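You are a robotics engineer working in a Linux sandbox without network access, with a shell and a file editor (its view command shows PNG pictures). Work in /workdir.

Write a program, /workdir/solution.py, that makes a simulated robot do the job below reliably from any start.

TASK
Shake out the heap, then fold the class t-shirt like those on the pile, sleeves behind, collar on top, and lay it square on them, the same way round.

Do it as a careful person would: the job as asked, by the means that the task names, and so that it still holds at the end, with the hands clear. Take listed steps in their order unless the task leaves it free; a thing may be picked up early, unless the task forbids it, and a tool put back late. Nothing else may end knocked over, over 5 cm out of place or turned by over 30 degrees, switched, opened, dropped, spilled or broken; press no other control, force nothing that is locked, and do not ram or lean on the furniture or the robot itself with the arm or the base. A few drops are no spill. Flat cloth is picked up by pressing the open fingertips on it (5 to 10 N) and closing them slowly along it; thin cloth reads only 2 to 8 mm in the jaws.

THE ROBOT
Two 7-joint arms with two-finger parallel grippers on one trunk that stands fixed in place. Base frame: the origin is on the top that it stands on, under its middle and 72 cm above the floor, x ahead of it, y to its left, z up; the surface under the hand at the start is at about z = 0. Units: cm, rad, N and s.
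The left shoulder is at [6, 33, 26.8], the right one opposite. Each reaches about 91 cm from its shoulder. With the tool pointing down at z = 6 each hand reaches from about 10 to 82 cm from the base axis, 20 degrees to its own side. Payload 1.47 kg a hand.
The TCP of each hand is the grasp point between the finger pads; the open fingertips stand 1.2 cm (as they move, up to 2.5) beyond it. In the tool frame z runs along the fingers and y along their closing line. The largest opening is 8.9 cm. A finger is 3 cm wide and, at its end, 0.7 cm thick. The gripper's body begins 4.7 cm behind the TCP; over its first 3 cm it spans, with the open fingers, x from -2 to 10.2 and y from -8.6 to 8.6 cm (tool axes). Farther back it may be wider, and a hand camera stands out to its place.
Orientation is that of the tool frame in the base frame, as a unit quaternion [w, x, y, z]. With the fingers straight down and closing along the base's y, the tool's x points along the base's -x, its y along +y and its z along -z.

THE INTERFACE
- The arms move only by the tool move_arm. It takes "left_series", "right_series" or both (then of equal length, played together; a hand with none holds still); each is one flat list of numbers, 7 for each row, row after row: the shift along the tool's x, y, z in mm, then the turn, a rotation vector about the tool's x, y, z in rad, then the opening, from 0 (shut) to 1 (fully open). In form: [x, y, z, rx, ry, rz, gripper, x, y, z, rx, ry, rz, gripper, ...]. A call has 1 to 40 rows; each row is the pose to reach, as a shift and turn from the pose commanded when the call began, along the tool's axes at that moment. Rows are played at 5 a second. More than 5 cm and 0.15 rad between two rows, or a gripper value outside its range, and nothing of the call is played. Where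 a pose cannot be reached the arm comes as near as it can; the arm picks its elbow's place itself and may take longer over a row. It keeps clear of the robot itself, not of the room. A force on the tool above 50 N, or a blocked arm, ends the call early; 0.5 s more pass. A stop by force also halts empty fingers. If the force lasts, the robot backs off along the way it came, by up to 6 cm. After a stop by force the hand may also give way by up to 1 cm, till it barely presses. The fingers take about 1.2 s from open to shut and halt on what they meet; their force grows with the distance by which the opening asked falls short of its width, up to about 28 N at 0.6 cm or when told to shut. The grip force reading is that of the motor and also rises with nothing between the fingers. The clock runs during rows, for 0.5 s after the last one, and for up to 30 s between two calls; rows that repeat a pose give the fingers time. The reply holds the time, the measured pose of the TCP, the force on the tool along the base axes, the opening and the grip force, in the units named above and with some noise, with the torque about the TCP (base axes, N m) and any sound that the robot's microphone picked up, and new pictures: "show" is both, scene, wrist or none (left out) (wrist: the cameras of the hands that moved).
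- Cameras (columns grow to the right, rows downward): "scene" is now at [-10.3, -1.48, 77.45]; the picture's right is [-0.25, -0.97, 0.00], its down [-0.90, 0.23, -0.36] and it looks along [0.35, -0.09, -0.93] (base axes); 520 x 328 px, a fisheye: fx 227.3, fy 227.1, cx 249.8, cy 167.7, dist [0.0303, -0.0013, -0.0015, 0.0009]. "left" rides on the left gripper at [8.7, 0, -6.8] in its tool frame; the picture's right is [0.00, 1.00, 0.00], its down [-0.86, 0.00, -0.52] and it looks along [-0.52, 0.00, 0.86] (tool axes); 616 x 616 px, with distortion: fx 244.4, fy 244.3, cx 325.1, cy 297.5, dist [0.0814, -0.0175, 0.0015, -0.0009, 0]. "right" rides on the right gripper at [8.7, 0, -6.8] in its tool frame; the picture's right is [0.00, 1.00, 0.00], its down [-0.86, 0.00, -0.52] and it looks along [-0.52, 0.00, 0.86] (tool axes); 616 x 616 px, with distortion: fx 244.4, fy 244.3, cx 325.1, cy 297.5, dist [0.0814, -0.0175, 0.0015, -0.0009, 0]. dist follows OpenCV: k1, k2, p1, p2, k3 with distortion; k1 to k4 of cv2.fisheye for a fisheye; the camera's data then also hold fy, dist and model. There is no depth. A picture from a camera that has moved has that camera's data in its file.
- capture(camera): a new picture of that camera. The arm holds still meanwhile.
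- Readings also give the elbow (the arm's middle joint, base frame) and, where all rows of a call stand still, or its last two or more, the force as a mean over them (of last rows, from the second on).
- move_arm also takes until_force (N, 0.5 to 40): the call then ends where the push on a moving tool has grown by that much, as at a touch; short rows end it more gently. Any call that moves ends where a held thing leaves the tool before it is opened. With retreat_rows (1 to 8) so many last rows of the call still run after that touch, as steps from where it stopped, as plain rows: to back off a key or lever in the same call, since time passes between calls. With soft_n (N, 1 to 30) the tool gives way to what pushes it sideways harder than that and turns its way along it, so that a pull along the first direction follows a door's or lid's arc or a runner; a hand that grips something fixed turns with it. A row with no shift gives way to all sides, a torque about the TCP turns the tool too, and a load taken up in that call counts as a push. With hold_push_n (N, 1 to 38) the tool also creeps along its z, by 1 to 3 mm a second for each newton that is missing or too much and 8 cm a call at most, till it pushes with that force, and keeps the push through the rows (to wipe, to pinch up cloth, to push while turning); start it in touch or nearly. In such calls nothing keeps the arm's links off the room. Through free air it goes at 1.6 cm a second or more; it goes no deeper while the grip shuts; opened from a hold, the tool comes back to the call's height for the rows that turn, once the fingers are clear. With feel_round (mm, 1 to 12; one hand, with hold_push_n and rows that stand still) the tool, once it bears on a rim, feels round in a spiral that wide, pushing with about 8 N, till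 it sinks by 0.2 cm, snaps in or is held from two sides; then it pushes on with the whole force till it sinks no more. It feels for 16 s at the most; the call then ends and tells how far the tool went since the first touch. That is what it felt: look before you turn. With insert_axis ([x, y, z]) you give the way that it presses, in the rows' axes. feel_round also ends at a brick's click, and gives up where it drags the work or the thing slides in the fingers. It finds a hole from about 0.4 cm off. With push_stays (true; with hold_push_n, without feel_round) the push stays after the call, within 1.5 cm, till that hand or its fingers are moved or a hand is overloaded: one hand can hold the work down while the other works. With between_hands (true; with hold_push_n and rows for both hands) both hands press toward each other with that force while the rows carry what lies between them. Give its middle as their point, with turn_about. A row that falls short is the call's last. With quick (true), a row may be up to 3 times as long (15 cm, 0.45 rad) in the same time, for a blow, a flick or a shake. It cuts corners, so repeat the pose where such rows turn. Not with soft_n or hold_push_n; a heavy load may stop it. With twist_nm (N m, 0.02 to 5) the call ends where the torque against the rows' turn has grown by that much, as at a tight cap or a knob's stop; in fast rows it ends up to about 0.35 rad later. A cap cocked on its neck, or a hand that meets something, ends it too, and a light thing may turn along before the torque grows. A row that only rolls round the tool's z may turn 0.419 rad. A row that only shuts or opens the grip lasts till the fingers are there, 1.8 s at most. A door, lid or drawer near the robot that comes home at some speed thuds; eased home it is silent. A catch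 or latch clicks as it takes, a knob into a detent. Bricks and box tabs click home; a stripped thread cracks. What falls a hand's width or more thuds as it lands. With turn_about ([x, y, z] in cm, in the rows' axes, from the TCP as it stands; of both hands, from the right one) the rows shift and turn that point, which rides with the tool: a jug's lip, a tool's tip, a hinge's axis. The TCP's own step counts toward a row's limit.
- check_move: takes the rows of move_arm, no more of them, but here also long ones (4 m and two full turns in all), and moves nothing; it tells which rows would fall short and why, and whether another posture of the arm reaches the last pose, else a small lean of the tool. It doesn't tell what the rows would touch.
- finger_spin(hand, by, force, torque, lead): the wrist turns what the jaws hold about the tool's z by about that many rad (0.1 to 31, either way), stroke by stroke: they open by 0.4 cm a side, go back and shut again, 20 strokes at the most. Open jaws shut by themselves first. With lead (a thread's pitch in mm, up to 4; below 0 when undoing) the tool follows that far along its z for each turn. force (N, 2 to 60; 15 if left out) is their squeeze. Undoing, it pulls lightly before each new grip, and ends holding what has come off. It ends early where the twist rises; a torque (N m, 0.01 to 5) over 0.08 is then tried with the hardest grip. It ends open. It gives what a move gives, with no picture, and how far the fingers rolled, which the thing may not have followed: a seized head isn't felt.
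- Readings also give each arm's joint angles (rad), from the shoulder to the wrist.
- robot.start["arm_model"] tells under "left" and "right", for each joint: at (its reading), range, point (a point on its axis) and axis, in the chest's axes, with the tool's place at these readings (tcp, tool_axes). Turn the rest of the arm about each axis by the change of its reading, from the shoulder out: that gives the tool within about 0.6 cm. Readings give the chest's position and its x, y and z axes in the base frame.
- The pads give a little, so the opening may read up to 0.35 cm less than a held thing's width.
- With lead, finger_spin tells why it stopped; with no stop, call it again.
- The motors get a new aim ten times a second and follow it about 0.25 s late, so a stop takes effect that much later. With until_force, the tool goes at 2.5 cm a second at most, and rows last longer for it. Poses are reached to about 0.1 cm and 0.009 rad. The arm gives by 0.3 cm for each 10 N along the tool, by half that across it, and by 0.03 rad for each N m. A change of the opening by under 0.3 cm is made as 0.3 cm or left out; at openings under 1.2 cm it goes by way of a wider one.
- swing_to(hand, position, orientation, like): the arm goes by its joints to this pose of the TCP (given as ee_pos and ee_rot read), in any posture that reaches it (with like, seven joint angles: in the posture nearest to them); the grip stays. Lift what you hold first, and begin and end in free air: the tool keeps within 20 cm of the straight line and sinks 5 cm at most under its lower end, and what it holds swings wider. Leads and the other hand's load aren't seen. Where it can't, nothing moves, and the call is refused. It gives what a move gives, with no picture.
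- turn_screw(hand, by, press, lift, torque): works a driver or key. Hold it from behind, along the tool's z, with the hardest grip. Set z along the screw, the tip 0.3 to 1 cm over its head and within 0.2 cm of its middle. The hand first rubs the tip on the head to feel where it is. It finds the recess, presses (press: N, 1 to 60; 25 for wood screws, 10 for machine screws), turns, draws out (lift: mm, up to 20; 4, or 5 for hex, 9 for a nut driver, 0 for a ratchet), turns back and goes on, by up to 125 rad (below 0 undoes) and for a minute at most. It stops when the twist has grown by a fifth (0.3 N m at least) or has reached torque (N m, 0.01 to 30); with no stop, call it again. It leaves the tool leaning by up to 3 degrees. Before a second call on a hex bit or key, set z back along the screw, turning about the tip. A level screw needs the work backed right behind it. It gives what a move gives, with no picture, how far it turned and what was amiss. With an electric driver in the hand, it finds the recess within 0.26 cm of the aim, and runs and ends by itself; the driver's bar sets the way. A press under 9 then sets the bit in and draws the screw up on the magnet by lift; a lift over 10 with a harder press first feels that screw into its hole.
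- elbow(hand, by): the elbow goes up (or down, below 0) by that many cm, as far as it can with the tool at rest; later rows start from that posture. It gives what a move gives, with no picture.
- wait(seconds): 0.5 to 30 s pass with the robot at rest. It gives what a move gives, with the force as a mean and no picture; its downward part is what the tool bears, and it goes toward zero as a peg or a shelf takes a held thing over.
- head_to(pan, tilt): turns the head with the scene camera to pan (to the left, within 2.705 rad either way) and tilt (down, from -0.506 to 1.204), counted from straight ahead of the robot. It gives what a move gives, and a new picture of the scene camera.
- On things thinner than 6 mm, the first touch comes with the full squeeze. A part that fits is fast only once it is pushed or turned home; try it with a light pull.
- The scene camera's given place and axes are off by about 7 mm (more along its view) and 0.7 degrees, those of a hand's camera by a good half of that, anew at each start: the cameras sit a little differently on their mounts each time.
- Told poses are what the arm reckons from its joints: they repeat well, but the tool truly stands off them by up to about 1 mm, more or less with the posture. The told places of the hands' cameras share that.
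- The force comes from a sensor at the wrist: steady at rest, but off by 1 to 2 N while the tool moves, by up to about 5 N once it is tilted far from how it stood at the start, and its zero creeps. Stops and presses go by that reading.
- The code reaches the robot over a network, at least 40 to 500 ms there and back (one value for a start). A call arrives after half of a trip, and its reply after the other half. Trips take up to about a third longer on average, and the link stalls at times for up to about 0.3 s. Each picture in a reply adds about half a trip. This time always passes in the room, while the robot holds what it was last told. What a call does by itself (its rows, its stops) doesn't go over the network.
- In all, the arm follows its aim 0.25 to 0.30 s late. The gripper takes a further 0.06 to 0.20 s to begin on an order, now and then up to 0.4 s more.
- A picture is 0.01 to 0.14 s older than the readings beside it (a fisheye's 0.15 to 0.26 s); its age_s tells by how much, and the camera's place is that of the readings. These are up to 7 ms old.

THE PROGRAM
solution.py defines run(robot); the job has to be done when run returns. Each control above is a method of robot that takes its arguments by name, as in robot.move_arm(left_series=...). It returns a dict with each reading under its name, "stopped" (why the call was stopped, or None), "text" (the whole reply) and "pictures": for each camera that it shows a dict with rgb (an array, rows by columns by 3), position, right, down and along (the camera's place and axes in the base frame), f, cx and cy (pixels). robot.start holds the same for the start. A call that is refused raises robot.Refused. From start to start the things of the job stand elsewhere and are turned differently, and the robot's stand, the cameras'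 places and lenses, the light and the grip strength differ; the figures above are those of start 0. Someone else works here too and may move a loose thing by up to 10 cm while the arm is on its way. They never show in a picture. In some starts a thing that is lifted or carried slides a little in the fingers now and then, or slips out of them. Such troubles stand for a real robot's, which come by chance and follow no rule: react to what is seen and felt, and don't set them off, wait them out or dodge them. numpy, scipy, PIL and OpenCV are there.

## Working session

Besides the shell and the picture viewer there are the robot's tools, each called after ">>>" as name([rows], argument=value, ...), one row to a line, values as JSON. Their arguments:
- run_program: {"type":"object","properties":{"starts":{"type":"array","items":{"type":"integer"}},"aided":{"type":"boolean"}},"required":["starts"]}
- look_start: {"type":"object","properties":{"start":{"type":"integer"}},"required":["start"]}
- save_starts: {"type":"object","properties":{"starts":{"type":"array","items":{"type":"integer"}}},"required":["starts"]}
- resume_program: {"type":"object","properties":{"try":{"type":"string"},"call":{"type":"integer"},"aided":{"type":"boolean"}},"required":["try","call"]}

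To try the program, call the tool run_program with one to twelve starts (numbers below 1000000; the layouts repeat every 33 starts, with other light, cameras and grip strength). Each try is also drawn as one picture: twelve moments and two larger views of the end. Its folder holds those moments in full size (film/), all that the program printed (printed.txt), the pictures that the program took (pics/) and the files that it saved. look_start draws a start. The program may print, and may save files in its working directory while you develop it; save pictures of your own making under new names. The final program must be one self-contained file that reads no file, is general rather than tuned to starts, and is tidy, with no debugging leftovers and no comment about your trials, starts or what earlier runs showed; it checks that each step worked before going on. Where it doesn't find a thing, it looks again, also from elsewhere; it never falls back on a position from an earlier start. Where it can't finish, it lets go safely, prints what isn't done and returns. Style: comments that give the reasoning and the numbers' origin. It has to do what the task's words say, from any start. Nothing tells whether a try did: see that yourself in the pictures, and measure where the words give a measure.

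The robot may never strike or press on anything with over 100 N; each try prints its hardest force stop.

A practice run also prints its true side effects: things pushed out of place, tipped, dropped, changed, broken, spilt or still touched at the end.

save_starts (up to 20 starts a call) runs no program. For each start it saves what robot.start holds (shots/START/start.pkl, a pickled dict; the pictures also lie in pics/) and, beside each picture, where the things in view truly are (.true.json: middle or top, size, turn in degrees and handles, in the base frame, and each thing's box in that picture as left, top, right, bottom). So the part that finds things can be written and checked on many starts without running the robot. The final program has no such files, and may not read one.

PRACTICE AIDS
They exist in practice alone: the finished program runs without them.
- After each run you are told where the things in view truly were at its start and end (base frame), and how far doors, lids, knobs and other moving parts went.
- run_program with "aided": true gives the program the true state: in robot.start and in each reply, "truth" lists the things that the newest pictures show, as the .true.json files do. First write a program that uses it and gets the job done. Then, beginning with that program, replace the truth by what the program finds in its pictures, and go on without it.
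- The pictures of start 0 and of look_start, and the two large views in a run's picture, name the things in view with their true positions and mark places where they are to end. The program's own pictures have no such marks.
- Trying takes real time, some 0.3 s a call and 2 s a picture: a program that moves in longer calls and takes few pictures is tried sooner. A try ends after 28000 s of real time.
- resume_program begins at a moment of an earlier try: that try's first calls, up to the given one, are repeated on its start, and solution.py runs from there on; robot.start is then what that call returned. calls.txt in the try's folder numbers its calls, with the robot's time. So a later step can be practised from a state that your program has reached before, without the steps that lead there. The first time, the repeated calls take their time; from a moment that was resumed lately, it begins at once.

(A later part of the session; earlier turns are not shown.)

```bash
cd /workdir; cat src/e_eyes.py src/f_open.py src/g_lay.py
```

```text
# ---------------------------------------------------------------- looking about

def patch(back, front, half):
    """Points over a rectangle in a frame."""
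    return np.array([(a, b) for a in np.linspace(back, front, 7) for b in np.linspace(-half, half, 7)])


class Eyes(Hands):
    def __init__(self, robot):
        super().__init__(robot)
        self.last_seen = None

    def in_the_way(self, *hands):
        """The mast below the head, the arms' pedestals and these arms, with 1.5 cm for the model's error."""
        arms = [arm_balls(h, self.where(h)) + [0, 0, 0, 1.5] if h in hands else arm_balls(h, self.where(h))[ON_PEDESTAL]
                for h in HANDS]
        return np.concatenate(arms + [MAST_BALLS[MAST_BALLS[:, 2] < 58]])

    def look_round(self):
        """Three pictures with the head bent down as far as it goes cover the whole table."""
        pans = (2.2, 0.0, -2.2) if self.now["head pan, tilt"][0] > 0 else (-2.2, 0.0, 2.2)
        pictures = {pan: self.call("head_to", pan=pan, tilt=1.2)["pictures"]["scene"] for pan in pans}
        return [(pictures[pan], self.in_the_way(*HANDS)) for pan in (0.0, -2.2, 2.2)]

    def cloth_on_table(self, sights):
        """The points of every piece of cloth that the head's pictures show on the table, but for a known pile."""
        view = View(sights, (0, 0), height=3.0, half=84.0, cell=0.5, pile=self.room.pile)
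        return [view.grid.xy[piece] for piece in view.pieces(self.room.table.inside(view.grid.xy) > -4)]

    def viewpoint(self, points, hands, level=0.0):
        """The hand, and its pose, whose camera shows most of points; and the share that it shows."""
        points, middle, best = at_height(points, level), points.mean(0), (-np.inf, None, None, 0.0)
        shifts = np.r_[[[0, 0]], 7 * along(QUARTERS), 14 * along(QUARTERS + np.pi / 4), 21 * along(QUARTERS)]
        poses = np.array([pose(at_height(middle + shift - 3 * along(turn), z + level), turn, opening=PINCH_SPAN)
                          for shift in shifts for z in (23, 33) for turn in np.arange(8) * np.pi / 4])
        forward = along(poses[:, TURN])
        eyes = poses[:, TIP] + at_height(8.7 * forward, 6.8 + FINGER)
        rays = points - eyes[:, None]
        ahead = np.sum(rays[..., :2] * forward[:, None], -1) / -rays[..., 2]
        aside = np.sum(rays[..., :2] * left_of(forward)[:, None], -1) / -rays[..., 2]
        in_field = (ahead < 0.34) & (ahead > -0.66) & (np.abs(aside) < 0.9)  # tangents of the field above the fingers
        slant = np.hypot(ahead, aside).mean(1)
        blocks = self.in_the_way(*self.holding)
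        for hand in hands:
            now, own = self.where(hand), facing(hand, poses[:, None])[:, 0]
            cost = (0.15 * slant + 0.002 * own[:, Z] + 0.01 * np.abs(own - now)[:, TURN]
                    + 0.0005 * np.linalg.norm((own - now)[:, TIP], axis=1))
            usable = np.flatnonzero(self.margins({hand: own}).min(-1) > 1.5)
            for k in usable[np.argsort(cost[usable] - in_field[usable].mean(1))][:25]:
                share = np.mean(in_field[k] & ~behind(eyes[k], points, blocks))
                if share - cost[k] > best[0]:
                    best = (share - cost[k], hand, own[k], share)
        return best[1:]

    def photograph(self, hand, q):
        self.travel({hand: q})
        return self.picture(hand)

    def look(self, expected, level=0.5, whole=True, needed=True):
        """The shirt from above, near the expected points, as a View with its mask and points."""
        sights, wanted, middle, pile = [], expected, expected.mean(0), self.room.pile
        for _ in range(3):
            hand, q, share = self.viewpoint(wanted, [h for h in HANDS if h not in self.holding])
            if share < 0.3 and (sights or not hand):
                break
            sights.append((self.photograph(hand, q), self.in_the_way(OTHER[hand])))
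            view = View(sights, middle, level, half=40.0, pile=pile)
            pieces = view.pieces(self.room.table.inside(view.grid.xy) > -8)
            if not pieces and not needed:
                return None
            if not pieces:
                raise Setback("the shirt is not where it was expected")
            nearness = np.exp(-np.sum((view.grid.xy - middle) ** 2, -1) / 400)
            view.mask = max(pieces, key=lambda piece: nearness[piece].sum())
            view.points = view.grid.xy[view.mask]
            self.last_seen = view.points[::len(view.points) // 200 + 1]
            # Where the cloth runs out of the picture, another one is taken.
            beyond = (ndimage.distance_transform_edt(~view.mask) < 3) & ~view.seen & (pile.outside(view.grid.xy) > 2.5)
            if not whole or view.area(beyond) < 2:
                break
            wanted = view.grid.xy[(ndimage.distance_transform_edt(~beyond) < 16) & ~view.seen][::40]
        if not sights:
            raise Setback("no hand can be brought over the shirt")
        return view

    def measure_pile(self, points):
        """Two pictures a hand's width apart: the top lies at the height where they agree."""
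        for _ in range(3):
            middle = points.mean(0)
            hand, q, _ = self.viewpoint(middle + 14 * along(np.arange(12) * np.pi / 6), HANDS, level=3.0)
            if not hand:
                return None
            first = self.photograph(hand, q)
            steps = [{hand: q + pose([at_height(9 * along(angle), 0)])} for angle in q[TURN] + QUARTERS[1::2]]
            second = self.photograph(hand, self.choose(steps, tries=0)[1][hand][0])
            spots = Grid(middle, 7.0, 0.2).xy

            def agreement(z):
                a, b = (log_colours(pic, at_height(spots, z))[0].reshape(-1, 3) for pic in (first, second))
                return np.corrcoef((a - a.mean(0)).ravel(), (b - b.mean(0)).ravel())[0, 1]

            height = max(np.arange(1, 16, 0.2), key=agreement)
            view = View([(first, ())], middle, height)
            pieces = view.pieces()
            if not pieces:
                return None
            mask = min(pieces, key=lambda piece: np.linalg.norm(view.grid.xy[piece].mean(0) - middle))
            points = view.grid.xy[mask]
            centre, angle, length, width = box(points)
            picture = view.orange() & mask
            if np.linalg.norm(centre - middle) < 5 and view.seen[ndimage.binary_dilation(mask, iterations=2)].all():
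                if view.area(hull(mask)) < 0.88 * length * width or view.area(picture) < 8:
                    return None
                # The print is on the chest, so it lies toward the fold and away from the collar.
                if (view.grid.xy[picture].mean(0) - centre) @ along(angle) > 0:
                    angle += np.pi
                return Pile(Frame(centre, wrap(angle)), length, width, height)
        return None

    def survey(self):
        """Draws the arms in, then finds the table, the pile and the heap."""
        self.go({h: way[1:] for h, way in self.rows_through(
            {h: self.route(h, self.where(h), self.parked(h), 43) for h in HANDS}).items()}, step=8, quick=True)
        self.straighten(*HANDS)
        sights = self.look_round()
        self.room = Room(Table(sights))
        pieces = self.cloth_on_table(sights)
        pieces.sort(key=lambda points: -len(points) / np.prod(box(points)[2:]))  # the pile is the squarest
        for k, points in enumerate(pieces):
            self.room.pile = self.measure_pile(points)
            if self.room.pile:
                self.last_seen = max(pieces[:k] + pieces[k + 1:], key=len)[::5]
                return
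        raise Setback("no pile of folded shirts is to be seen")


# ---------------------------------------------------------------- opening the shirt out

# Tracks as (ahead, height) in a frame: what hangs is laid down behind hands that sink as fast as they advance.
DRAW = np.array([(-2.0, 47.0), (30.0, 12.0)])  # 50 cm: from a sleeve's tip to the far corner of the hem
DROP = np.array([(-2.0, 39.0), (32.0, 2.0)])  # a shirt taken just anywhere hangs 25 to 45 cm
SPREAD = np.array([(-2.0, 36.0), (28.0, 1.8)])  # 36 cm: from the sleeves' tips down to the hem
SPAN, HEM = 41.0, 27.0  # between pinches at the sleeves' tips, and at the hem's corners
INSET = 1.6  # a pinch lies this far inside the cloth's edge
ON_CLOTH = 0.1  # the height of one layer
EIGHTHS = np.arange(8) * np.pi / 4
IN_OR_OUT = [(a, b) for a in (0, np.pi) for b in (0, np.pi)]
ANY_WAY = [(a, b) for a in QUARTERS for b in QUARTERS]


def beside(track, aside=0.0, turn=0.0):
    """A track as a local way."""
    return pose([(ahead, aside, z) for ahead, z in track], turn)


def abreast(track, half, side, turns):
    """Local ways of both hands, the left one on the given side; turns count from facing each other."""
    return {h: beside(track, s * side * half, turn - s * side * np.pi / 2) for (h, s), turn in zip(SIDES.items(), turns)}


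def at_row(ways, rows):
    return {h: way[rows] for h, way in ways.items()}


def joined(*parts):
    return {h: np.vstack([part[h] for part in parts]) for h in parts[0]}


def swing(start, goal):
    """Ways of two hands with cloth between them: they rise first, and their distance changes evenly."""
    shares, risen = np.array([0, 0.25, 0.5, 0.75, 1]), [0.5, 0.8, 1, 1, 1]
    spans = [(poses["left"] - poses["right"])[:2] for poses in (start, goal)]
    angles = heading(spans[0]) + shares * wrap(heading(spans[1]) - heading(spans[0]))
    halves = np.interp(shares, [0, 1], np.linalg.norm(spans, axis=1))[:, None] / 2 * along(angles)
    ways = {h: resampled([start[h], goal[h]], shares) for h in HANDS}
    middles = (ways["left"] + ways["right"])[:, :2] / 2
    return {h: changed(ways[h], tip=at_height(middles + s * halves, np.interp(risen, [0, 1], [start[h][Z], goal[h][Z]])))
            for h, s in SIDES.items()}


class Opener(Eyes):
    def find_zone(self):
        """The middle of the widest free part of the table that both hands can work on."""
        grid = Grid((0, 0), 70, 2.0)
        free = self.room.for_laying(grid.xy) > 0
        for hand in HANDS:
            q = pose(at_height(grid.xy, 7), bearing(hand, grid.xy))
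            free &= self.room.for_arms({hand: q}).min(-1) > -5
        return grid.xy[np.unravel_index(np.argmax(ndimage.distance_transform_edt(free)), free.shape)]

    def place_for(self, cloth, stages, cost=lambda frames: 0 * frames.angle):
        """The frame in the zone where cloth, given by local points, and the stages of the hands have most room."""
        return self.room.best_frame(lambda frames: self.room.for_laying(frames.place(cloth)).min(-1) + 1,
                                    cloth.mean(0), stages, self.zone, 20, cost)

    def plan_opening(self):
        self.zone = self.find_zone()
        plans = []
        for side in (1, -1):
            stages = [[abreast(finer(SPREAD, 2), SPAN / 2, side, turns) for turns in IN_OR_OUT],
                      [abreast([(0, ON_CLOTH)], HEM / 2, side, turns) for turns in IN_OR_OUT]]
            plans.append((*self.place_for(np.r_[patch(-3, 14, 15), patch(14, 30, 22)], stages), side))
        frame, _, side = max(plans, key=lambda plan: plan[1])
        self.spreading = frame, side
        self.drawing = {}
        for hand, s in SIDES.items():
            # Best drawn toward the side where the hand will be when the shirt is spread.
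            toward = frame.angle + s * side * np.pi / 2
            stages = [[{hand: beside(finer(DRAW, 2), turn=turn)} for turn in QUARTERS],
                      [{hand: beside(DRAW[1:], turn=turn), OTHER[hand]: beside([(-6, ON_CLOTH), (1, ON_CLOTH)], turn=other)}
                       for turn in QUARTERS[::2] for other in QUARTERS[1::2]]]
            self.drawing[hand] = self.place_for(patch(-9, 32, 8), stages, lambda frames: np.abs(wrap(frames.angle - toward)))[0]

    @staticmethod
    def grips(hand, tip, outward, inset=INSET):
        """One-pose ways that pinch a corner, each with a cost: the jaws take it best closing along the way out."""
        place = at_height([tip - inset * outward], ON_CLOTH)
        return [(facing(hand, pose(place, heading(outward) + turn)), 1.2 * np.cos(turn) ** 2) for turn in EIGHTHS]

    def take_corner(self, corners, inward, inset=INSET, span=PINCH_SPAN):
        """Pinches one of the corners, the first if there is room, with a free hand; returns that hand."""
        options, costs = zip(*[({hand: way}, cost + 1.5 * rank) for hand in HANDS if hand not in self.holding
                               for rank, place in enumerate(corners) for way, cost in self.grips(hand, *place, inset)])
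        _, ways, room = self.choose(options, costs, AT_PINCH)
        if room < -1:
            raise Setback("no hand has room at the shirt's corner")
        self.pinch(at_row(ways, 0), span, inward)
        return next(iter(ways))

    def take_corners(self, corners, inward):
        """Pinches a corner with each hand at once; False where there is no room for that."""
        options, costs = zip(*[({"left": left, "right": right}, left_cost + right_cost)
                               for left, left_cost in self.grips("left", *corners["left"])
                               for right, right_cost in self.grips("right", *corners["right"])])
        _, ways, room = self.choose(options, costs, AT_PINCH)
        if room > -0.5:
            self.pinch(at_row(ways, 0), inward=inward)
        return room > -0.5

    def draw_out(self, hand, track):
        """Shakes the hanging shirt and lays it out lengthwise, so that what hung lowest lies farthest back."""
        frame, track = self.drawing[hand], np.vstack([(track[0, 0], DRAW[0, 1] + 2), finer(track, 4)])
        options = [frame.ways({hand: beside(track, turn=turn)}) for turn in EIGHTHS]
        # With its camera away from the far end, the hand leaves most room for the other one.
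        way = self.choose(options, 0.5 * (1 - np.cos(EIGHTHS)))[1][hand]
        self.travel({hand: way[0]}, height=DRAW[0, 1] + 6)
        self.shake(along(frame.angle))
        self.move({hand: way[1:]})

    def take_diagonal(self, view):
        """What hangs lowest is a true corner; hung by that, the lowest is the corner diagonally across."""
        angle = box(view.points)[1]
        ends = [corner(view.points, along(angle + turn)) for turn in QUARTERS[[0, 2, 1, 3]]]
        hand = self.take_corner(ends, view.points.mean(0), inset=2.5, span=4.0)
        self.draw_out(hand, DROP)
        for _ in range(3):
            frame, held = self.drawing[hand], self.where(hand)
            if held[Z] > DROP[1, 1] + 2:
                self.move({hand: changed(held, tip=frame.place([DROP[1, 0], 0, DROP[1, 1]]))})
            self.let_go(hand)
            view = self.look(frame.place(patch(0, 34, 10)))
            hand = self.take_corner([farthest(view.points, frame.place([60, 0]))], view.points.mean(0))
            self.draw_out(hand, DRAW)
            frame = self.drawing[hand]
            view = self.look(frame.place(patch(-12, 14, 9)), whole=False, needed=False)
            if view and frame.local(view.points)[:, 0].min() < 3:
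                points = view.points[frame.local(view.points)[:, 0] < 15]
                self.take_corner([farthest(points, frame.place([40, 0]))], points.mean(0))
                return
        raise Setback("the shirt does not hang out to its full length")

    def spread(self):
        """Stretches the shirt between the hands, shakes it and lays it down; returns where they let go."""
        frame, side = self.spreading
        now = {h: self.where(h) for h in HANDS}
        apart = min(np.linalg.norm((now["left"] - now["right"])[:2]), SPAN - 7)
        options = []
        for turns in ANY_WAY:
            wide = frame.ways(abreast(np.vstack([SPREAD[0] + 4, finer(SPREAD, 4)]), SPAN / 2, side, turns))
            slack = {h: changed(wide[h][0], tip=frame.place(way[0, TIP]))
                     for h, way in abreast(SPREAD[:1] + 4, apart / 2, side, turns).items()}
            options.append(joined(swing(now, slack), wide))
        costs = [0.3 * sum(abs(ways[h][-1, TURN] - now[h][TURN]) for h in HANDS) for ways in options]
        _, ways, room = self.choose(options, costs)
        if room < -2:
            raise Setback("there is no room to lift the shirt with both hands")
        self.move(at_row(ways, slice(5)))
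        # A pull of 4 N tells that the cloth is taut, and is well below what tears it out of a pinch.
        self.move(at_row(ways, 5), until_force=4)
        if self.now["stopped"]:
            span = (self.where("left") - self.where("right"))[TIP]
            inward = pose(unit(span) * (SPAN + 3 - np.linalg.norm(span)) / 2)
            ways = {h: ways[h] - s * inward for h, s in SIDES.items()}
            self.move(at_row(ways, 5))
        self.shake(along(frame.angle))
        self.move(at_row(ways, slice(6, None)))
        self.let_go(*HANDS)
        return {h: way[-1, :2] for h, way in ways.items()}

    @staticmethod
    def find_hem(points):
        """A straight edge of the hem's length with square corners, as a frame toward the collar and that length."""
        found = []
        for angle in np.arange(24) * np.pi / 12:
            corners = [corner(points, along(angle + s * 0.75 * np.pi))[0] for s in (1, -1)]
            edge = Frame(np.mean(corners, 0), heading(corners[0] - corners[1]) - np.pi / 2)
            local, length = edge.local(points), np.linalg.norm(corners[0] - corners[1])
            if not HEM - 3 < length < HEM + 7 or local[:, 0].max() < 16:
                continue
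            outline = [local[np.abs(local[:, 1] - b) < 1, 0].min(initial=9) for b in np.linspace(-0.42, 0.42, 9) * length]
            sides = [(s * local[np.abs(local[:, 0] - a) < 1, 1]).max(initial=0) - length / 2 for a in (3, 6, 9) for s in (1, -1)]
            if np.abs(outline).max() < 3 and np.abs(sides).max() < 4.5:
                found.append((np.abs(outline).mean() + np.abs(sides).mean() + 0.2 * abs(length - HEM - 3.5), edge, length))
        return min(found, key=lambda hem: hem[0])[1:] if found else None

    def open_out(self, view):
        """From any heap to a shirt whose hem lies straight; returns the view of it."""
        self.take_diagonal(view)
        frame, covered = self.spreading[0], 0.0
        for _ in range(4):
            held = self.spread()
            view = self.look(frame.place(patch(-5, 30, 21)))
            if self.find_hem(view.points):
                return view
            # Held by a sleeve and the far corner of the hem, the shirt trails its other sleeve,
            # which lies nearer to the hem's corner: so the far end and that tip are the two sleeves.
            tip, middle = corner(view.points, -along(frame.angle)), view.points.mean(0)
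            hand = max(held, key=lambda h: np.linalg.norm(held[h] - tip[0]))
            near = view.points[np.linalg.norm(view.points - held[hand], axis=1) < 6]
            opened, covered = view.area(view.mask) > 1.08 * covered, view.area(view.mask)
            if not (opened and len(near) and self.take_corners({hand: farthest(near, middle), OTHER[hand]: tip}, middle)):
                self.take_diagonal(view)
                covered = 0.0
        self.spread()
        return self.look(frame.place(patch(-5, 30, 21)))


# ---------------------------------------------------------------- laying it flat

# Tracks for the hem, by the side that the left hand is on. The first pose is for shaking; then the collar
# is brought to the table, which it meets at the frame's origin, and the shirt is laid down over 39 cm.
# Where the hands come toward the robot, the shirt is drawn up over the table's edge.
LAYS = {1: np.array([(6, 44.3), (-2, 43.3), (1, 39.3), (19, 21.3), (39, 0.5)]),
        -1: np.array([(18, 44.3), (6, 41.3), (-4, 30.3), (-4, 26.3), (8, 19.3), (39, 0.5)])}
TURNING = np.array([(4, 42.3), (1, 39.3), (12, 20), (30, 0.5)])  # lays down no more than the hem's half smoothly
HALF_SHIRT = np.array([(2, 4), (4, 14), (6, 17.5), (8, 21), (15, 19), (15, 15), (21, 15), (27, 15), (33, 15), (39, 15), (39, 5)])
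SHIRT = np.r_[HALF_SHIRT, HALF_SHIRT * [1, -1], patch(5, 37, 9)]  # its points as it is laid


def squared(points, frame, first=0.15, last=0.85):
    """The frame set on the cloth's rear edge and along its middle line; and the cloth's length and width.

    The middle line is taken between these shares of its length.
    """
    local = frame.local(points)
    stations = local[:, 0].min() + np.ptp(local[:, 0]) * np.linspace(first, last, 9)
    right, left = edges(local, stations)
    slope, offset = np.polyfit(stations, (left + right) / 2, 1)
    frame, width = Frame(frame.place([0, offset]), frame.angle + np.arctan(slope)), np.median(left - right)
    back, front = edges(frame.local(points)[:, ::-1], np.linspace(-0.4, 0.4, 9) * width)
    return Frame(frame.place([np.nanmedian(back), 0]), frame.angle), np.nanmax(front) - np.nanmedian(back), width


class Layer(Opener):
    def plan_laying(self):
        self.laying = {}
        for side, track in LAYS.items():
            def cost(frames):
                line = frames.place([(-3, b) for b in np.linspace(-16, 16, 7)])
                over_table = np.maximum(self.room.table.inside(line[..., 1:-1, :]).max(-1) + 0.5, 0)
                return np.maximum(1 - self.room.for_hanging(line).min(-1), 0) + (side < 0) * over_table

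            stages = [[abreast(track, HEM / 2, side, turns) for turns in IN_OR_OUT]]
            # One hand or the other has to get at the sleeves and at the hem's corners to fold them in.
            stages += [[{h: pose([(a, s * outer, ON_CLOTH), (a, s * inner, ON_CLOTH)], turn)} for h in HANDS for turn in QUARTERS]
                       for s in (1, -1) for a, outer, inner in ((9, 19.5, 0), (38, 14, 6))]
            frame, margin = self.place_for(SHIRT, stages, cost)
            self.laying[side] = (frame, side, track, margin)
        # Where the shirt can be laid one way only, it may first have to lie so that the hands can change corners.
        worse = min(LAYS, key=lambda side: self.laying[side][3])
        if self.laying[worse][3] < -3.5:
            plans = []
            for side in (1, -1):
                stages = [[abreast(track, HEM / 2, s, turns) for turns in IN_OR_OUT]
                          for track, s in (([(TURNING[-1, 0], ON_CLOTH)], -side), (TURNING, side))]
                frame, margin = self.place_for(patch(6, 31, 14), stages)
                plans.append((frame, side, TURNING, margin))
            self.laying[worse] = max(plans, key=lambda plan: plan[3])

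    def lay_by_hem(self, view, edge, length):
        """Lifts the shirt by the corners of its hem, shakes it and lays it down on its print.

        Returns the view of it, and whether it now lies where it can be folded.
        """
        half, face_up = length / 2 - 1.9, view.area(view.orange() & view.mask) > 8
        options, plans = [], []
        for side in (1, -1):
            # The face that lay below comes to look back from the hem; the face that looks ahead is laid below.
            frame, laid, track, _ = self.laying[side if face_up else -side]
            for turns in IN_OR_OUT:
                start = edge.ways(abreast([(INSET, ON_CLOTH)], half, side, turns))
                lay = frame.ways(abreast(finer(track, 2), half, laid, turns))
                for h in HANDS:
                    turned = start[h][0, TURN] + wrap(lay[h][0, TURN] - start[h][0, TURN])
                    lay[h] = changed(lay[h], turn=turned)
                ways = joined(start, swing(at_row(start, 0), at_row(lay, 0)), at_row(lay, slice(1, None)))
                options.append({h: facing(h, way) for h, way in ways.items()})
                plans.append((frame, track is not TURNING))
        longest = max(len(option["left"]) for option in options)
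        options = [{h: resampled(way, np.arange(longest)) for h, way in option.items()} for option in options]
        k, ways, room = self.choose(options, [4 * (not final) for _, final in plans], from_pinch(longest))
        if room < -2.5:
            raise Setback("there is no room to lift the shirt by its hem")
        frame, final = plans[k]
        self.pinch(at_row(ways, 0), inward=edge.place([15, 0]))
        self.move(at_row(ways, slice(1, 6)))
        self.straighten(*HANDS)
        if final:
            self.shake(along(frame.angle))
        self.move(at_row(ways, slice(6, None)))
        self.let_go(*HANDS)
        return self.look(frame.place(SHIRT)), final

    def lies_flat(self, view, edge):
        """The shirt's frame on its hem, its length and its width, if it lies smooth and with its print below."""
        frame, length, width = squared(view.points, edge, 0.08, 0.5)
        right, left = edges(frame.local(view.points), np.linspace(0.05, 0.85, 17) * length)
        outer = np.array([left, -right]) - width / 2
        # A T-shirt is about 1.35 times as long as its body is wide, and as wide as that up to its shoulders.
        whole = 1.27 < length / width < 1.48 and np.abs(outer[:, :10]).max() < 2 and outer[:, 10:].min() > -1.8
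        if whole and abs(width - HEM - 3.5) < 2.5 and view.area(view.orange() & view.mask) < 2:
            return frame, length, width
        return None

    def lay_flat(self, view):
        """From any heap to the shirt lying flat on its print; returns the view, and what lies_flat gives."""
        lays, in_place = 0, False
        for _ in range(9):
            hem = self.find_hem(view.points)
            flat = hem and in_place and self.lies_flat(view, hem[0])
            if flat:
                return view, *flat
            if hem and lays < 3:
                (view, in_place), lays = self.lay_by_hem(view, *hem), lays + 1
            else:
                view, in_place, lays = self.open_out(view), False, 0
        raise Setback("the shirt does not come to lie flat")
```

```bash
cd /workdir; cat src/h_fold.py src/i_pile.py dev/dbg.py dev/x0.py dev/x1.py dev/e12.py
```

```text
# ---------------------------------------------------------------- folding

PITCH = 0.7  # so far the fingers tip back as they lay a flap down, or its end would stay doubled over
SPLAY = 0.2  # so far two hands that work side by side lean apart
SLACK = 0.8  # a flap's end is set down this much short of its mirror image: the bend and the pinch use cloth
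HEM_SHORT = 2.8  # the hem ends this far short of the shoulders' top, so that it does not show
STYLE = dict(half="along", sling="along", push=5)


def arc(start, end, turn, splay, land):
    """A local way that turns a flap over; it stays a little lower than the flap is long, so as not to drag."""
    shares, stroke = np.linspace(0, 1, 9), np.subtract(end, start)
    xy = start + np.outer(1 - np.cos(np.pi * shares), stroke) / 2
    z = ON_CLOTH + 0.42 * np.linalg.norm(stroke) * np.sin(np.pi * shares) + land * shares
    return pose(at_height(xy, z), heading(stroke) + turn, splay - PITCH * np.outer(shares, unit(stroke)))


class Folder(Layer):
    def fold_over(self, frame, moves, span=PINCH_SPAN, splay=0.0, land=0.8, across=1.6):
        """Carries the cloth at the local start of each move to its end: with both hands at once if they have room."""
        middle, options, costs = np.mean([start for start, _ in moves], 0), [], []
        for hands in (HANDS, HANDS[::-1]):
            for turns in ANY_WAY if len(moves) == 2 else QUARTERS[:, None]:
                options.append(frame.ways({h: arc(start, end, turn, splay * unit(middle - start), land)
                                           for h, (start, end), turn in zip(hands, moves, turns)}))
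                # Jaws that close along the edge can tip back; across it they cannot.
                costs.append(across * np.sum(np.sin(turns) ** 2))
        _, ways, room = self.choose(options, costs, from_pinch(9), enough=1.5, tries=6)
        if room < -0.5 and len(moves) == 2:
            for move in moves:
                self.fold_over(frame, [move], span, 0.0, land)
        elif room < -1.5:
            raise Setback("no hand has room to fold the shirt")
        else:
            self.pinch(at_row(ways, 0), span, frame.place([20, 0]))
            self.move(at_row(ways, slice(1, None)), step=3)
            self.let_go(*ways, span=span)

    def fold_sides(self, view, frame, length, width):
        """Folds each side over onto the back, by its sleeve and its corner of the hem at once."""
        half = self.room.pile.width / 2 + 0.4
        for s in (1, -1):
            tip, outward = corner(view.points, along(frame.angle + s * (np.pi / 2 - 0.3)))
            starts = [frame.local(tip - 2.2 * outward), np.array([2.2, s * (width / 2 - 1.8)])]
            # The flap at the hem is so narrow that it tends to spring back, so it is turned in 0.7 cm more.
            self.fold_over(frame, [(start, [start[0], s * (2 * line + SLACK) - start[1]])
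                                   for start, line in zip(starts, (half, half - 0.7))])
            view = self.look(frame.place(patch(0, length, 16)), level=0.8)
        return view

    def fold_in_half(self, view, frame):
        """Lays the hem on the shoulders; returns the view of the packet."""
        frame, length, _ = squared(view.points, frame)
        local = frame.local(view.points)
        right, left = np.median(edges(local, [2, 3, 4]), 1)
        if STYLE["half"] == "along":
            starts = [np.array([1.8, left - 1.2]), np.array([1.8, right + 1.2])]
            self.fold_over(frame, [(start, [length - HEM_SHORT - 1.8 - SLACK, start[1]]) for start in starts], 4.0, SPLAY, 1.8)
        else:
            starts = [np.array([1.2, left - 2.2]), np.array([1.2, right + 2.2])]
            self.fold_over(frame, [(start, [length - HEM_SHORT - 2.5, start[1]]) for start in starts], 4.0, 0.1, 1.8, -1.6)
        view = self.look(frame.place(patch(length / 2, length, 10)), level=1.5)
        return view, frame


# ---------------------------------------------------------------- onto the pile

# The mast stands between the place for folding and the pile, and cloth held in two hands cannot pass it;
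# held in one, the packet would fall apart. So it is pushed past the mast, lying flat, and lifted from there.
ON_PACKET = 0.6  # the height of its layers under the fingers
MAST_X = -5.0  # where the mast stands at the height of the wrists


def outline(length, width):
    """Local points round a rectangle's edge."""
    points = patch(-length / 2, length / 2, width / 2)
    return points[np.any(np.abs(points) > [0.49 * length, 0.49 * width], 1)]


class Piler(Folder):
    def see_packet(self, frame):
        """The frame in the middle of the packet that is expected near frame, its length and its width."""
        view = self.look(frame.place(patch(-11, 11, 10)), level=1.5)
        frame, length, width = squared(view.points, frame)
        return Frame(frame.place([length / 2, 0]), frame.angle), length, width

    @staticmethod
    def holds(track, width, side, turns, pitch):
        """Local ways of both hands at the packet's sides; pitch tips the fingers back toward its fold."""
        half, splay = (width / 2 - 1.2, SPLAY) if STYLE["sling"] == "along" else (width / 2 - 2.4, 0.1)
        return {h: changed(way, lean=np.stack(np.broadcast_arrays(-np.asarray(pitch), -splay * np.sign(way[:, 1])), -1))
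                for h, way in abreast(track, half, side, turns).items()}

    def sling_turns(self):
        return [np.add(turns, np.pi / 2 * (STYLE["sling"] == "along")) for turns in IN_OR_OUT]

    def gates(self):
        """Frames in the gaps between the post and the pedestals, heading toward the pile's side of the robot."""
        for shoulder in SHOULDER.values():
            pedestal = shoulder[:2]
            middle = unit(pedestal) * (np.linalg.norm(pedestal) + POST_RADIUS - PEDESTAL_RADIUS) / 2
            yield Frame(middle, heading(left_of(pedestal) * np.sign(left_of(pedestal)[0] * self.room.pile.frame.origin[0])))

    def find_station(self, length, width):
        """A gate, and a place beyond it where both hands get at the packet's open end."""
        pile, edge, plans = self.room.pile, outline(length, width), []
        beyond = np.sign(pile.frame.origin[0] - MAST_X)
        track = [(length / 2 - HEM_SHORT, ON_PACKET)]
        options = [self.holds(track, width, side, turns, pitch) for side in (1, -1) for turns in self.sling_turns()
                   for pitch in ((0.0, 0.3) if STYLE["sling"] == "along" else (0.0, 0.12))]
        for gate in self.gates():
            def fit(frames):
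                way = [Frame(gate.origin + share * (frames.origin - gate.origin),
                             gate.angle + share ** 2 * wrap(frames.angle - gate.angle)) for share in (0.4, 0.7, 1)]
                return np.min([self.room.for_sliding(step.place(edge)).min(-1) for step in way], 0) + 1.5

            def cost(frames):
                corners = frames.place([(track[0][0], b) for b in (-width / 2, width / 2)])
                wrong_side = np.maximum(3 - beyond * (corners[..., 0] - MAST_X), 0).max(-1)
                return (wrong_side + 0.7 * np.abs(wrap(frames.angle + np.pi - pile.frame.angle))
                        + 0.5 * np.abs(wrap(frames.angle - gate.angle)) + 0.04 * np.linalg.norm(frames.origin - gate.origin, axis=-1))

            station, margin = self.room.best_frame(fit, (0, 0), [options], gate.place([12, 0]), 16, cost, enough=2.5)
            plans.append((margin - cost(station), gate, station))
        return max(plans, key=lambda plan: plan[0])[1:]

    def push(self, frames, length, width):
        """Presses the open fingertips on the packet's middle and slides it through frames."""
        edge = outline(length, width)

        def margins(ways):
            (way,) = ways.values()
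            cloth = self.room.for_sliding(Frame(way[..., :2], way[..., TURN]).place(edge))
            return np.concatenate([self.margins(ways), cloth + 1], -1)

        keys = pose([at_height(frame.origin, ON_PACKET) for frame in frames], np.unwrap([frame.angle for frame in frames]), opening=7)
        way = resampled(keys, np.linspace(0, len(keys) - 1, 13))
        give = np.outer([0] + [1] * 11 + [0], (2, 0, 0.2, 0, 0)) + (0, 0, 0, 0.15, 0.02)
        options = [{h: facing(h, way + pose(turn=turn))} for h in HANDS for turn in (0, np.pi)]
        _, ways, room = self.choose(options, give=give, enough=1.5, margins=margins)
        if room < -2:
            raise Setback("there is no room to push the packet along")
        ((hand, way),) = ways.items()
        self.travel({hand: way[0]})
        self.play({hand: [self.where(hand)] * 5}, hold_push_n=STYLE["push"])
        self.go({hand: way[1:] + pose((self.where(hand) - way[0])[Z] * UP)}, step=2, hold_push_n=STYLE["push"])
        self.let_go(hand, span=7)

    def tow(self, packet, length, width):
        """Brings the packet to its station, through the gap between the post and a pedestal; returns it as then seen."""
        gate, station = self.find_station(length, width)
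        mouth = Frame(gate.place([-17, 0]), gate.angle)
        for _ in range(6):
            if np.linalg.norm(packet.origin - station.origin) < 1.5 and abs(wrap(packet.angle - station.angle)) < 0.12:
                break
            ahead, aside = gate.local(packet.origin)
            if ahead > -6 or gate.local(station.origin)[0] < -17:
                frames = [packet, station]
            elif abs(aside) < 4 and abs(wrap(packet.angle - gate.angle)) < 0.3:
                frames = [packet, Frame(gate.place([-6, 0]), gate.angle), station]
            else:
                frames = [packet, mouth]
            self.push(frames, length, width)
            packet, length, width = self.see_packet(frames[-1])
        return packet, length, width

    def put_on_pile(self, packet, length, width):
        """Lifts the packet by the corners of its open end and lays it on the pile as one turns a page."""
        pile = self.room.pile
        inset = HEM_SHORT if STYLE["sling"] == "along" else 2.2
        hang, front = length - inset, length / 2 - inset
        high = pile.height + hang + 3.5
        target = Frame(pile.frame.origin, packet.angle + wrap(pile.frame.angle + np.pi - packet.angle))
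        lift = [(front, ON_PACKET), (front, 6), (front, 13), (front, 20)]
        shares = np.linspace(0, 1, 7)
        lay = np.c_[length / 2 - shares * (hang + 0.5 - SLACK), pile.height + 2 + (hang - 2.5) * (1 - shares ** 1.4)]
        options, costs = [], []
        for side in (1, -1):
            for turns in self.sling_turns():
                for first, last in [(a, b) for a in (0.0, 0.3) for b in (-0.5, 0.0, 0.5)]:
                    start = packet.ways(self.holds(lift, width, side, turns, first))
                    end = target.ways(self.holds(np.vstack([(length / 2, high), lay]), width, side, turns, last * np.r_[0, shares]))
                    for h in HANDS:
                        end[h] = changed(end[h], turn=start[h][0, TURN] + target.angle - packet.angle)
                    ways = joined(start, swing(at_row(start, -1), at_row(end, 0)), at_row(end, slice(1, None)))
                    options.append({h: facing(h, way) for h, way in ways.items()})
                    costs.append(first + 0.7 * (last + 0.5))
        _, ways, room = self.choose(options, costs, from_pinch(16), enough=1.5, tries=8)
        if room < -2:
            raise Setback("there is no room to lift the packet onto the pile")
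        self.slung = ways
        self.pinch(at_row(ways, 0), 4.5)
        self.move(at_row(ways, slice(1, 9)), step=3, show="both")
        self.move(at_row(ways, slice(9, None)), step=2.5, show="both")
        self.move({h: self.where(h) - pose(1.2 * UP) for h in HANDS}, until_force=4)
        self.let_go(*HANDS, span=4.5)

# ---- development only
import time, pickle, sys, os
_T0 = time.time(); _N = [0]; LIMIT = [1e9]
class Overtime(BaseException): pass
def LOG(*a):
    open('log.txt', 'a').write(' '.join(str(x) for x in a) + '\n')
def F(a, k=1): return ','.join(f'{v:.{k}f}' for v in np.ravel(a))
def who(n=2, skip=('go', 'play', 'call', 'move', '_logged', 'who', 'wrapper')):
    fr = sys._getframe(1); names = []
    while fr and len(names) < n:
        if fr.f_code.co_name not in skip and fr.f_code.co_name[0] not in '_<': names.append(fr.f_code.co_name)
        fr = fr.f_back
    return '<'.join(names)
_call = Arms.call
def _logged(self, name, **kw):
    if time.time() - _T0 > LIMIT[0]: raise Overtime()
    l = _call(self, name, **kw); _N[0] += 1
    LOG(f"{_N[0]} [{time.time()-_T0:.0f} t={l['t']:.1f} c={time.process_time():.0f}] {who()} " + ' '.join(f"{h[0].upper()} {F(self.where(h)[:6])} w{l[h+'_grip_width']} F{l[h+'_wrist_force'][2]:.0f} q{F(l[h+'_joint angles'])}" for h in HANDS), (l.get('stopped') or '')[:150], ' '.join(x[:200] for x in l['text'].split('\n') if 'short' in x))
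    return l
Arms.call = _logged
def truth(r, tag=''):
    T = [t for t in r.get('truth', []) if 'teal' in t['name']]
    if not T: return None
    T = T[0]; LOG(f"   truth {tag} own {T['own_corners']} neck {T['neck']} open {T['lies_open']} top {T['top_z']} corners {T['corners']}"); return T
def ident(robot):
    for s in range(33):
        d = pickle.load(open(f'/workdir/shots/{s}/start.pkl', 'rb'))
        if np.allclose(d['left_ee_pos'], robot.start['left_ee_pos'], atol=.1) and np.allclose(d['right_ee_pos'], robot.start['right_ee_pos'], atol=.1): return s
_V = [0]
def snap(view, tag, marks=(), half=32):
    c = view.colours; g = np.exp(c[..., 2]); im = np.clip(np.stack([g * np.exp(c[..., 1]), g, g * np.exp(c[..., 0])], -1) * 1.15, 0, 255).astype('u1')
    im[~view.seen] = 40
    if hasattr(view, 'mask'):
        im[view.mask & ~ndimage.binary_erosion(view.mask)] = (255, 255, 0)
        if view.area(view.mask) < 600 and max(box(view.points)[2:]) < 30: half = 20
    im = np.ascontiguousarray(im)
    for m in marks:
        i = (np.asarray(m)[:2] - view.grid.corner) / view.grid.cell; cv2.circle(im, (int(i[1]), int(i[0])), 1, (0, 0, 255), -1)
    n = im.shape[0] // 2; k = min(n, int(half / view.grid.cell)); im = im[n - k:n + k, n - k:n + k][::-1, ::-1]
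    _V[0] += 1; cv2.imwrite(f'v{_V[0]:02d}_{tag}.png', im)
def after(cls, name, f):
    o = getattr(cls, name)
    def wrapper(self, *a, **k):
        r = o(self, *a, **k); f(self, r, *a); return r
    setattr(cls, name, wrapper)
def _looked(self, view, *a):
    if view is None: LOG('   nothing seen'); return
    T = truth(self.shot, 'look')
    snap(view, f'{_N[0]}' + who(1)[:9], T['own_corners'] + [T['neck']] if T else ())
after(Eyes, 'look', _looked)
def _picture(self, camera):
    self.shot = self.robot.capture(camera=camera); _N[0] += 1; return self.shot['pictures'][camera]
Arms.picture = _picture
def _chosen(self, r, *a):
    lean = max(np.linalg.norm(w[0, LEAN]) for w in r[1].values())
    if who(1) not in ('let_go', 'measure_pile') and (r[2] < .9 or who(1) in ('fold_over', 'push', 'put_on_pile')): LOG('   room', who(1), ''.join(h[0] for h in r[1]), r[0], round(float(r[2]), 1), 'lean0', F(lean, 2))
after(Hands, 'choose', _chosen)
after(Hands, 'find_way', lambda self, r, *a: r[1] > 1.2 and LOG('   lack', ''.join(h[0] for h in r[0]), F(r[1])))
def _flat(self, r, view, edge):
    f, l, w = squared(view.points, edge, .08, .5); a, b = edges(f.local(view.points), np.linspace(.05, .85, 9) * l)
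    LOG('   flat' if r else '   notflat', F([l, w]), 'area', round(view.area(view.mask)), 'print', round(view.area(view.orange() & view.mask)), F(b, 0), F(-a, 0))
after(Layer, 'lies_flat', _flat)
after(Piler, 'see_packet', lambda self, r, f: LOG('   packet', F(r[0].origin), F(np.degrees(wrap(r[0].angle)), 0), F(r[1:]), 'off', F(f.local(r[0].origin)), F(np.degrees(wrap(r[0].angle - f.angle)), 0)))
after(Piler, 'find_station', lambda self, r, *a: LOG('   station', F(r[1].origin), F(np.degrees(wrap(r[1].angle)), 0)))
after(Piler, 'pinch', lambda self, r, *a: who(1) in ('fold_over', 'put_on_pile') and LOG('   held', F([self.width(h) for h in HANDS if h in self.holding], 2)))
def guarded(f):
    def run(robot):
        import traceback
        try: f(robot)
        except Overtime: LOG('OVERTIME')
        except Exception: LOG(traceback.format_exc())
    return run
def end_view(j, tag='end'):
    pile = j.room.pile
    hand, q, _ = j.viewpoint(pile.frame.origin + 14 * along(np.arange(12) * np.pi / 6), HANDS, level=3.0)
    pic = j.photograph(hand, q); snap(View([(pic, ())], pile.frame.origin, 7.5, half=20, cell=.125), tag, pile.frame.place(outline(22.9, 18.9)))
    T = truth(j.shot, 'end')
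    if T: LOG('END corners', F(pile.frame.local(T['corners'])), 'neck', F(pile.frame.local(T['neck'])), 'top', T['top_z'])
def keep(j):
    pickle.dump({k: (v if k != 'room' else None) for k, v in dict(table=vars(j.room.table), pile=(j.room.pile.frame.origin, j.room.pile.frame.angle, j.room.pile.length, j.room.pile.width, j.room.pile.height), area=j.last_seen, zone=j.zone).items()}, open('state.pkl', 'wb'))

def restore(robot, d):
    j = Piler(robot); st = pickle.load(open(f'/workdir/runs/{d}/state.pkl', 'rb'))
    t = Table.__new__(Table); t.__dict__.update(st['table']); j.room = Room(t)
    o, a, l, w, h = st['pile']; j.room.pile = Pile(Frame(o, a), l, w, h); j.zone = st['zone']; j.last_seen = np.array(st['area'])
    return j
def local_truth(j, frame, tag):
    T = [t for t in j.shot.get('truth', []) if 'teal' in t['name']]
    if T:
        T = T[0]; P = np.array(T['own_corners'] + [T['neck']]); LOG('   T', tag, ' | '.join(F([*a, z]) for a, z in zip(frame.local(P), P[:, 2])), 'top', T['top_z'])

def flap(a, s, e, line, last, pitch, overlap=1.1):
    """edge at e; the flap turns about the line to the elevation last"""
    t = np.linspace(0, 1, 9); ang = t * (np.pi - last); f = e - line - .9 * t
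    edge = np.c_[line + f * np.cos(ang), f * np.sin(ang) * (1 - .12 * np.sin(ang))]; p = pitch * np.minimum(1.25 * t, 1)
    up = 1.6 * np.minimum(2 * t, 1)
    b = edge[:, 0] + up * np.sin(p) + (1.5 - overlap) * np.cos(p); z = edge[:, 1] + .8 * t - up * np.cos(p) - 1.5 * np.sin(p)
    return pose(np.c_[np.full(9, a), s * b, np.maximum(z, ON_CLOTH + .6 * np.minimum(3 * t, 1))], s * np.pi / 2, np.c_[0 * p, s * p])
def both(j, frame, locals_, span, inward, show=None, tag=''):
    options = [frame.ways({h: changed(w, turn=w[:, TURN] + t) for h, w, t in zip(hs, ws, ts)}) for hs in (HANDS, HANDS[::-1]) for ws, ts in locals_]
    n = len(options[0]['left']); k, ways, room = j.choose(options, 0, from_pinch(n), enough=1.5)
    LOG('   ' + tag, k, F(room), *[f'{h} lean {F(np.linalg.norm(w[[0, -1], LEAN], axis=1), 2)}' for h, w in ways.items()])
    j.pinch(at_row(ways, 0), span, inward); LOG('   held', F([j.width(h) for h in ways], 2))
    return ways
def fold_f2(j, view, frame):
    frame, length, width = squared(view.points, frame); loc = frame.local(view.points)
    r, l = np.median(edges(loc, length - np.array([4, 5, 6.])), 1); bs = [l - 2.3, r + 2.3]; tops = edges(loc[:, ::-1], bs)[1]
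    fold = length - 22.3; LOG('   strip', F([length, width]), F(tops))
    ws = [arc(np.array([t - 1.6, b]), np.array([2 * fold - t + 3.1, b]), 0, 0, 1.0) for t, b in zip(tops, bs)]
    ws = [changed(w, lean=w[:, LEAN] * .4) for w in ws]
    ways = both(j, frame, [(ws, (a + np.pi / 2, b + np.pi / 2)) for a, b in IN_OR_OUT], 3.5, frame.place([20, 0]), tag='F2')
    j.move(at_row(ways, slice(1, None)), step=3); j.let_go(*ways)
    view = j.look(frame.place(patch(-4, 20, 10)), level=1.5); back = Frame(frame.origin, frame.angle + np.pi)
    pk, length, width = squared(view.points, back); local_truth(j, pk, 'packet ' + F([length, width]) + ' fold at ' + F(frame.local(pk.origin)[0] - fold))
    return view, pk, length, width   # frame on the fold, heading to the collar
def relay(j, pk, length, width):
    t = np.linspace(0, 1, 7); hang = 20.5
    track = np.r_[[(1.5, .5), (3, 6), (8, 14), (15, 21), (22, 26), (23, hang + 1)], np.c_[22.5 - t * 21.5, 1 + (hang - 1) * (1 - t ** 1.2)][1:]]
    ws = [beside(track, s * (width / 2 - 2.3)) for s in (1, -1)]
    ways = both(j, pk, [(ws, (a + np.pi / 2, b + np.pi / 2)) for a, b in IN_OR_OUT], 4.0, pk.place([10, 0]), tag='T3')
    j.move(at_row(ways, slice(1, 5)), step=3); j.call('wait', seconds=1.5); j.move(at_row(ways, 5), show='both'); j.move(at_row(ways, slice(6, None)), step=2.5); j.let_go(*ways, span=4.0)
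    view = j.look(pk.place(patch(0, 22, 10)), level=1.5); p2, length, width = squared(view.points, pk)
    local_truth(j, p2, 'relaid ' + F([length, width]) + ' at ' + F(pk.local(p2.origin)) + ' ' + F(np.degrees(wrap(p2.angle - pk.angle))))
@guarded
def run(robot):
    j = restore(robot, '010_start34')
    view = j.look(j.last_seen); frame, length, width = squared(view.points, j.find_hem(view.points)[0], .08, .5); local_truth(j, frame, 'flat ' + F([length, width]))
    for s, pitch in ((1, 1.0), (-1, .8)):
        tip, outward = corner(view.points, along(frame.angle + s * (np.pi / 2 - .5))); a, b = frame.local(tip)
        ws = [flap(a - 1.5, s, abs(b) - .5, 9.3, .45, pitch), flap(2.6, s, width / 2, 8.6, .65, pitch)]
        ways = both(j, frame, [(ws, (0, 0))], 4.0, frame.place([20, 0]), tag='side')
        j.move(at_row(ways, slice(1, None)), step=3); j.let_go(*ways, span=4.0)
        view = j.look(frame.place(patch(0, length, 16)), level=.8); local_truth(j, frame, 'side ' + F(edges(frame.local(view.points), [2, 10, 20, 30, 36]).T))
    keep(j)
    view, *packet = fold_f2(j, view, frame)
    relay(j, *packet)

@guarded
def run(robot):
    j = Piler(robot); sid = ident(robot); order = [1, 3, 4, 5, 9, 12, 13, 15, 6, 8, 10, 0]; k = order.index(sid) if sid in order else 0
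    STYLE.update(half=('along', 'across')[k % 3 == 2], sling=('along', 'across')[k % 2], push=(4, 7)[k // 2 % 2])
    if 'VAR' in globals(): STYLE.update(VAR)
    j.survey(); p = j.room.pile
    LOG('pile', F(p.frame.origin), F(np.degrees(p.frame.angle)), F([p.length, p.width, p.height]), *STYLE.values())
    j.plan_opening(); j.plan_laying()
    LOG('final', *[f'{s}: {F(f.origin)} {F(np.degrees(wrap(f.angle)), 0)}' for s, (f, *_) in j.laying.items()])
    j.call('head_to', pan=0 if j.zone[0] > 0 else -2.7, tilt=1.2); LIMIT[0] = 2100
    for attempt in range(6):
        try:
            flat = j.lay_flat(j.look(j.last_seen, level=2.0)); break
        except Setback as e:
            LOG('SETBACK', e); j.let_go(*j.holding, rise=3); j.last_seen = j.zone + patch(-25, 25, 25)
    else: return
    keep(j); LOG('FLAT'); LIMIT[0] = 1e9
    view = j.fold_sides(*flat); LOG('strip', F(squared(view.points, flat[1])[1:]))
    view, frame = j.fold_in_half(view, flat[1])
    frame, length, width = squared(view.points, frame); LOG('PACKET', F([length, width])); keep(j)
    j.call('head_to', pan=2.2 if j.zone[0] > 0 else .7, tilt=1.2)
    packet = j.tow(Frame(frame.place([length / 2, 0]), frame.angle), length, width); LOG('STATION'); keep(j)
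    j.put_on_pile(*packet)
    end_view(j)
```

```bash
cd /workdir; ls runs; cat dev/xl.sh dev/lg.sh dev/mocks.sh dev/raw.py dev/vs.py; ls runs/014*; tail -40 runs/014*/printed.txt | cut -c1-260; tail -8 runs/014*/calls.txt | cut -c1-250
```

```text
002_start1
004_start1
005_start3
005_start4
006_start10
006_start12
006_start13
006_start15
006_start16
006_start18
006_start3
006_start4
006_start5
006_start6
006_start8
006_start9
007_start0
007_start1
007_start10
007_start12
007_start13
007_start18
007_start3
007_start4
007_start5
007_start6
007_start8
007_start9
008_start0
008_start1
008_start10
008_start11
008_start14
008_start17
008_start2
008_start20
008_start25
008_start28
008_start6
008_start7
009_start1
009_start10
009_start12
009_start13
009_start14
009_start15
009_start3
009_start4
009_start5
009_start6
009_start8
009_start9
010_start1
010_start12
010_start13
010_start15
010_start3
010_start34
010_start35
010_start4
010_start5
010_start6
010_start8
010_start9
011_start1
011_start10
011_start12
011_start15
011_start3
011_start4
011_start5
011_start6
011_start8
011_start9
012_start0
012_start1
012_start10
012_start12
012_start13
012_start15
012_start3
012_start4
012_start5
012_start6
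012_start8
012_start9
013_start34
014_start34
# xl.sh dir: the notes of a log, with stops, and the wall time
f=/workdir/runs/$1/log.txt; sed -e 's/ q[-0-9.,]*//g' $f | grep -v 'truth look\|Traceback\|\^\^' | awk '/^[0-9]+ \[/{n=$1; w=$2; if ($0 ~ /stopped|short|blocked/ && $0 !~ /as much as was asked/) print substr($0,1,300); next} {print "@" n " " substr($0,1,190)} END{print w}' | tr -s ' '
# lg.sh run starts...: the lines of the log that are not calls, and the calls that stopped
r=$1; shift
for s in "$@"; do echo "== $s: $(sed -e 's/ q[-0-9.,]*//g' runs/${r}_start$s/log.txt | grep -v 'truth look\|^final\|Traceback\|File \|\^\^\|^\[\]' | awk '/^[0-9]+ \[/{n=$1; if ($0 ~ /stopped|short|blocked/ && $0 !~ /as much as was asked/) print substr($0,1,260); next} {print "@" n " " substr($0,1,150)}' | tr -s ' ' | tr '\n' ';')"; done
cd /workdir; export OMP_NUM_THREADS=1 OPENBLAS_NUM_THREADS=1; echo "$@" | tr ' ' '\n' | xargs -P2 -I{} sh -c "python3 dev/mock.py {} $MV"
for s in "$@"; do echo "== $s $(grep -v '^[0-9]' /tmp/mock$s/log.txt | grep -v '^pile\|packet.*off\|^None\|File\|Traceback\|held\|   flat\|^FLAT\|^strip\|^PACKET\|^STATION' | tr -s ' ' | tr '\n' ';' | sed 's/room //g; s/lean0 //g; s/fold_over/f/g' | cut -c1-${W:-620}) $(grep '^[0-9]' /tmp/mock$s/log.txt | tail -1 | cut -c1-40)"; done
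python3 - "$@" <<'P'
import sys,cv2,numpy as np,os
ims=[cv2.imread(f'/tmp/mock{s}/plan.png') for s in sys.argv[1:] if os.path.exists(f'/tmp/mock{s}/plan.png')]; N=min(5,len(ims)); ims+=[ims[0]*0]*(-len(ims)%N)
cv2.imwrite('v/a.jpg',np.vstack([np.hstack(ims[i:i+N]) for i in range(0,len(ims),N)]))
P
import sys,glob,cv2,numpy as np
# raw.py size dir:index ... : the teal part of hand pictures, enlarged
H=int(sys.argv[1]); ims=[]
for a in sys.argv[2:]:
    d,*ks=a.split(':'); fs=sorted(f for f in glob.glob(f'/workdir/runs/{d}/pics/*.png') if 'scene' not in f)
    for k in ks:
        f=fs[int(k)]; im=cv2.imread(f); b,g,r=[im[...,i].astype(float)+3 for i in range(3)]
        m=cv2.morphologyEx((np.log(r/g)<-.25).astype('u1'),cv2.MORPH_OPEN,np.ones((5,5))); n,l,st,_=cv2.connectedComponentsWithStats(m)
        x,y,w,h,_=st[1+np.argmax(st[1:,4])] if n>1 else (0,0,616,616,0); s=min(616,max(w,h)+24); x0=int(np.clip(x+w/2-s/2,0,616-s)); y0=int(np.clip(y+h/2-s/2,0,616-s))
        c=cv2.resize(im[y0:y0+s,x0:x0+s],(H,H),interpolation=cv2.INTER_CUBIC); c=np.clip(c*(135/np.median(g[m>0])) if m.any() else c,0,255).astype('u1')
        cv2.putText(c,d[:3]+d[9:]+' '+f.split('/')[-1][:-4],(2,12),0,.45,(255,255,255),1); ims.append(c)
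N=min(len(ims),1560//H); ims+=[ims[0]*0]*(-len(ims)%N)
cv2.imwrite('/workdir/v/a.jpg',np.vstack([np.hstack(ims[i:i+N]) for i in range(0,len(ims),N)]),[1,88])
import sys,glob,cv2,numpy as np
# vs.py run size starts... : one row of top views for each start
run=sys.argv[1]; H=int(sys.argv[2]); rows=[]; N=1560//H
for s in sys.argv[3:]:
    s,*sl=s.split(':'); fs=sorted(glob.glob(f'runs/{run}_start{s}/v[0-9]*.png'))
    if sl: fs=fs[slice(*[int(x) if x else None for x in (sl+[''])[:2]])]
    for f in fs:
        im=cv2.resize(cv2.imread(f),(H,H),interpolation=cv2.INTER_AREA); cv2.putText(im,s+' '+f.split('/')[-1][4:-4],(2,11),0,.42,(255,255,255),1); rows.append(im)
rows+=[rows[0]*0]*(-len(rows)%N)
cv2.imwrite('v/a.jpg',np.vstack([np.hstack(rows[i:i+N]) for i in range(0,len(rows),N)]),[cv2.IMWRITE_JPEG_QUALITY,90])
calls.txt
film
film.png
log.txt
pics
printed.txt
solution.py
state.pkl
v01_5run.png
v02_18run.png
v03_31run.png
113 273.7 s swing_to
114 274.0 s capture
115 278.0 s move_arm
116 279.3 s swing_to
117 280.7 s move_arm
118 297.3 s move_arm
119 300.2 s move_arm
120 302.0 s move_arm
```

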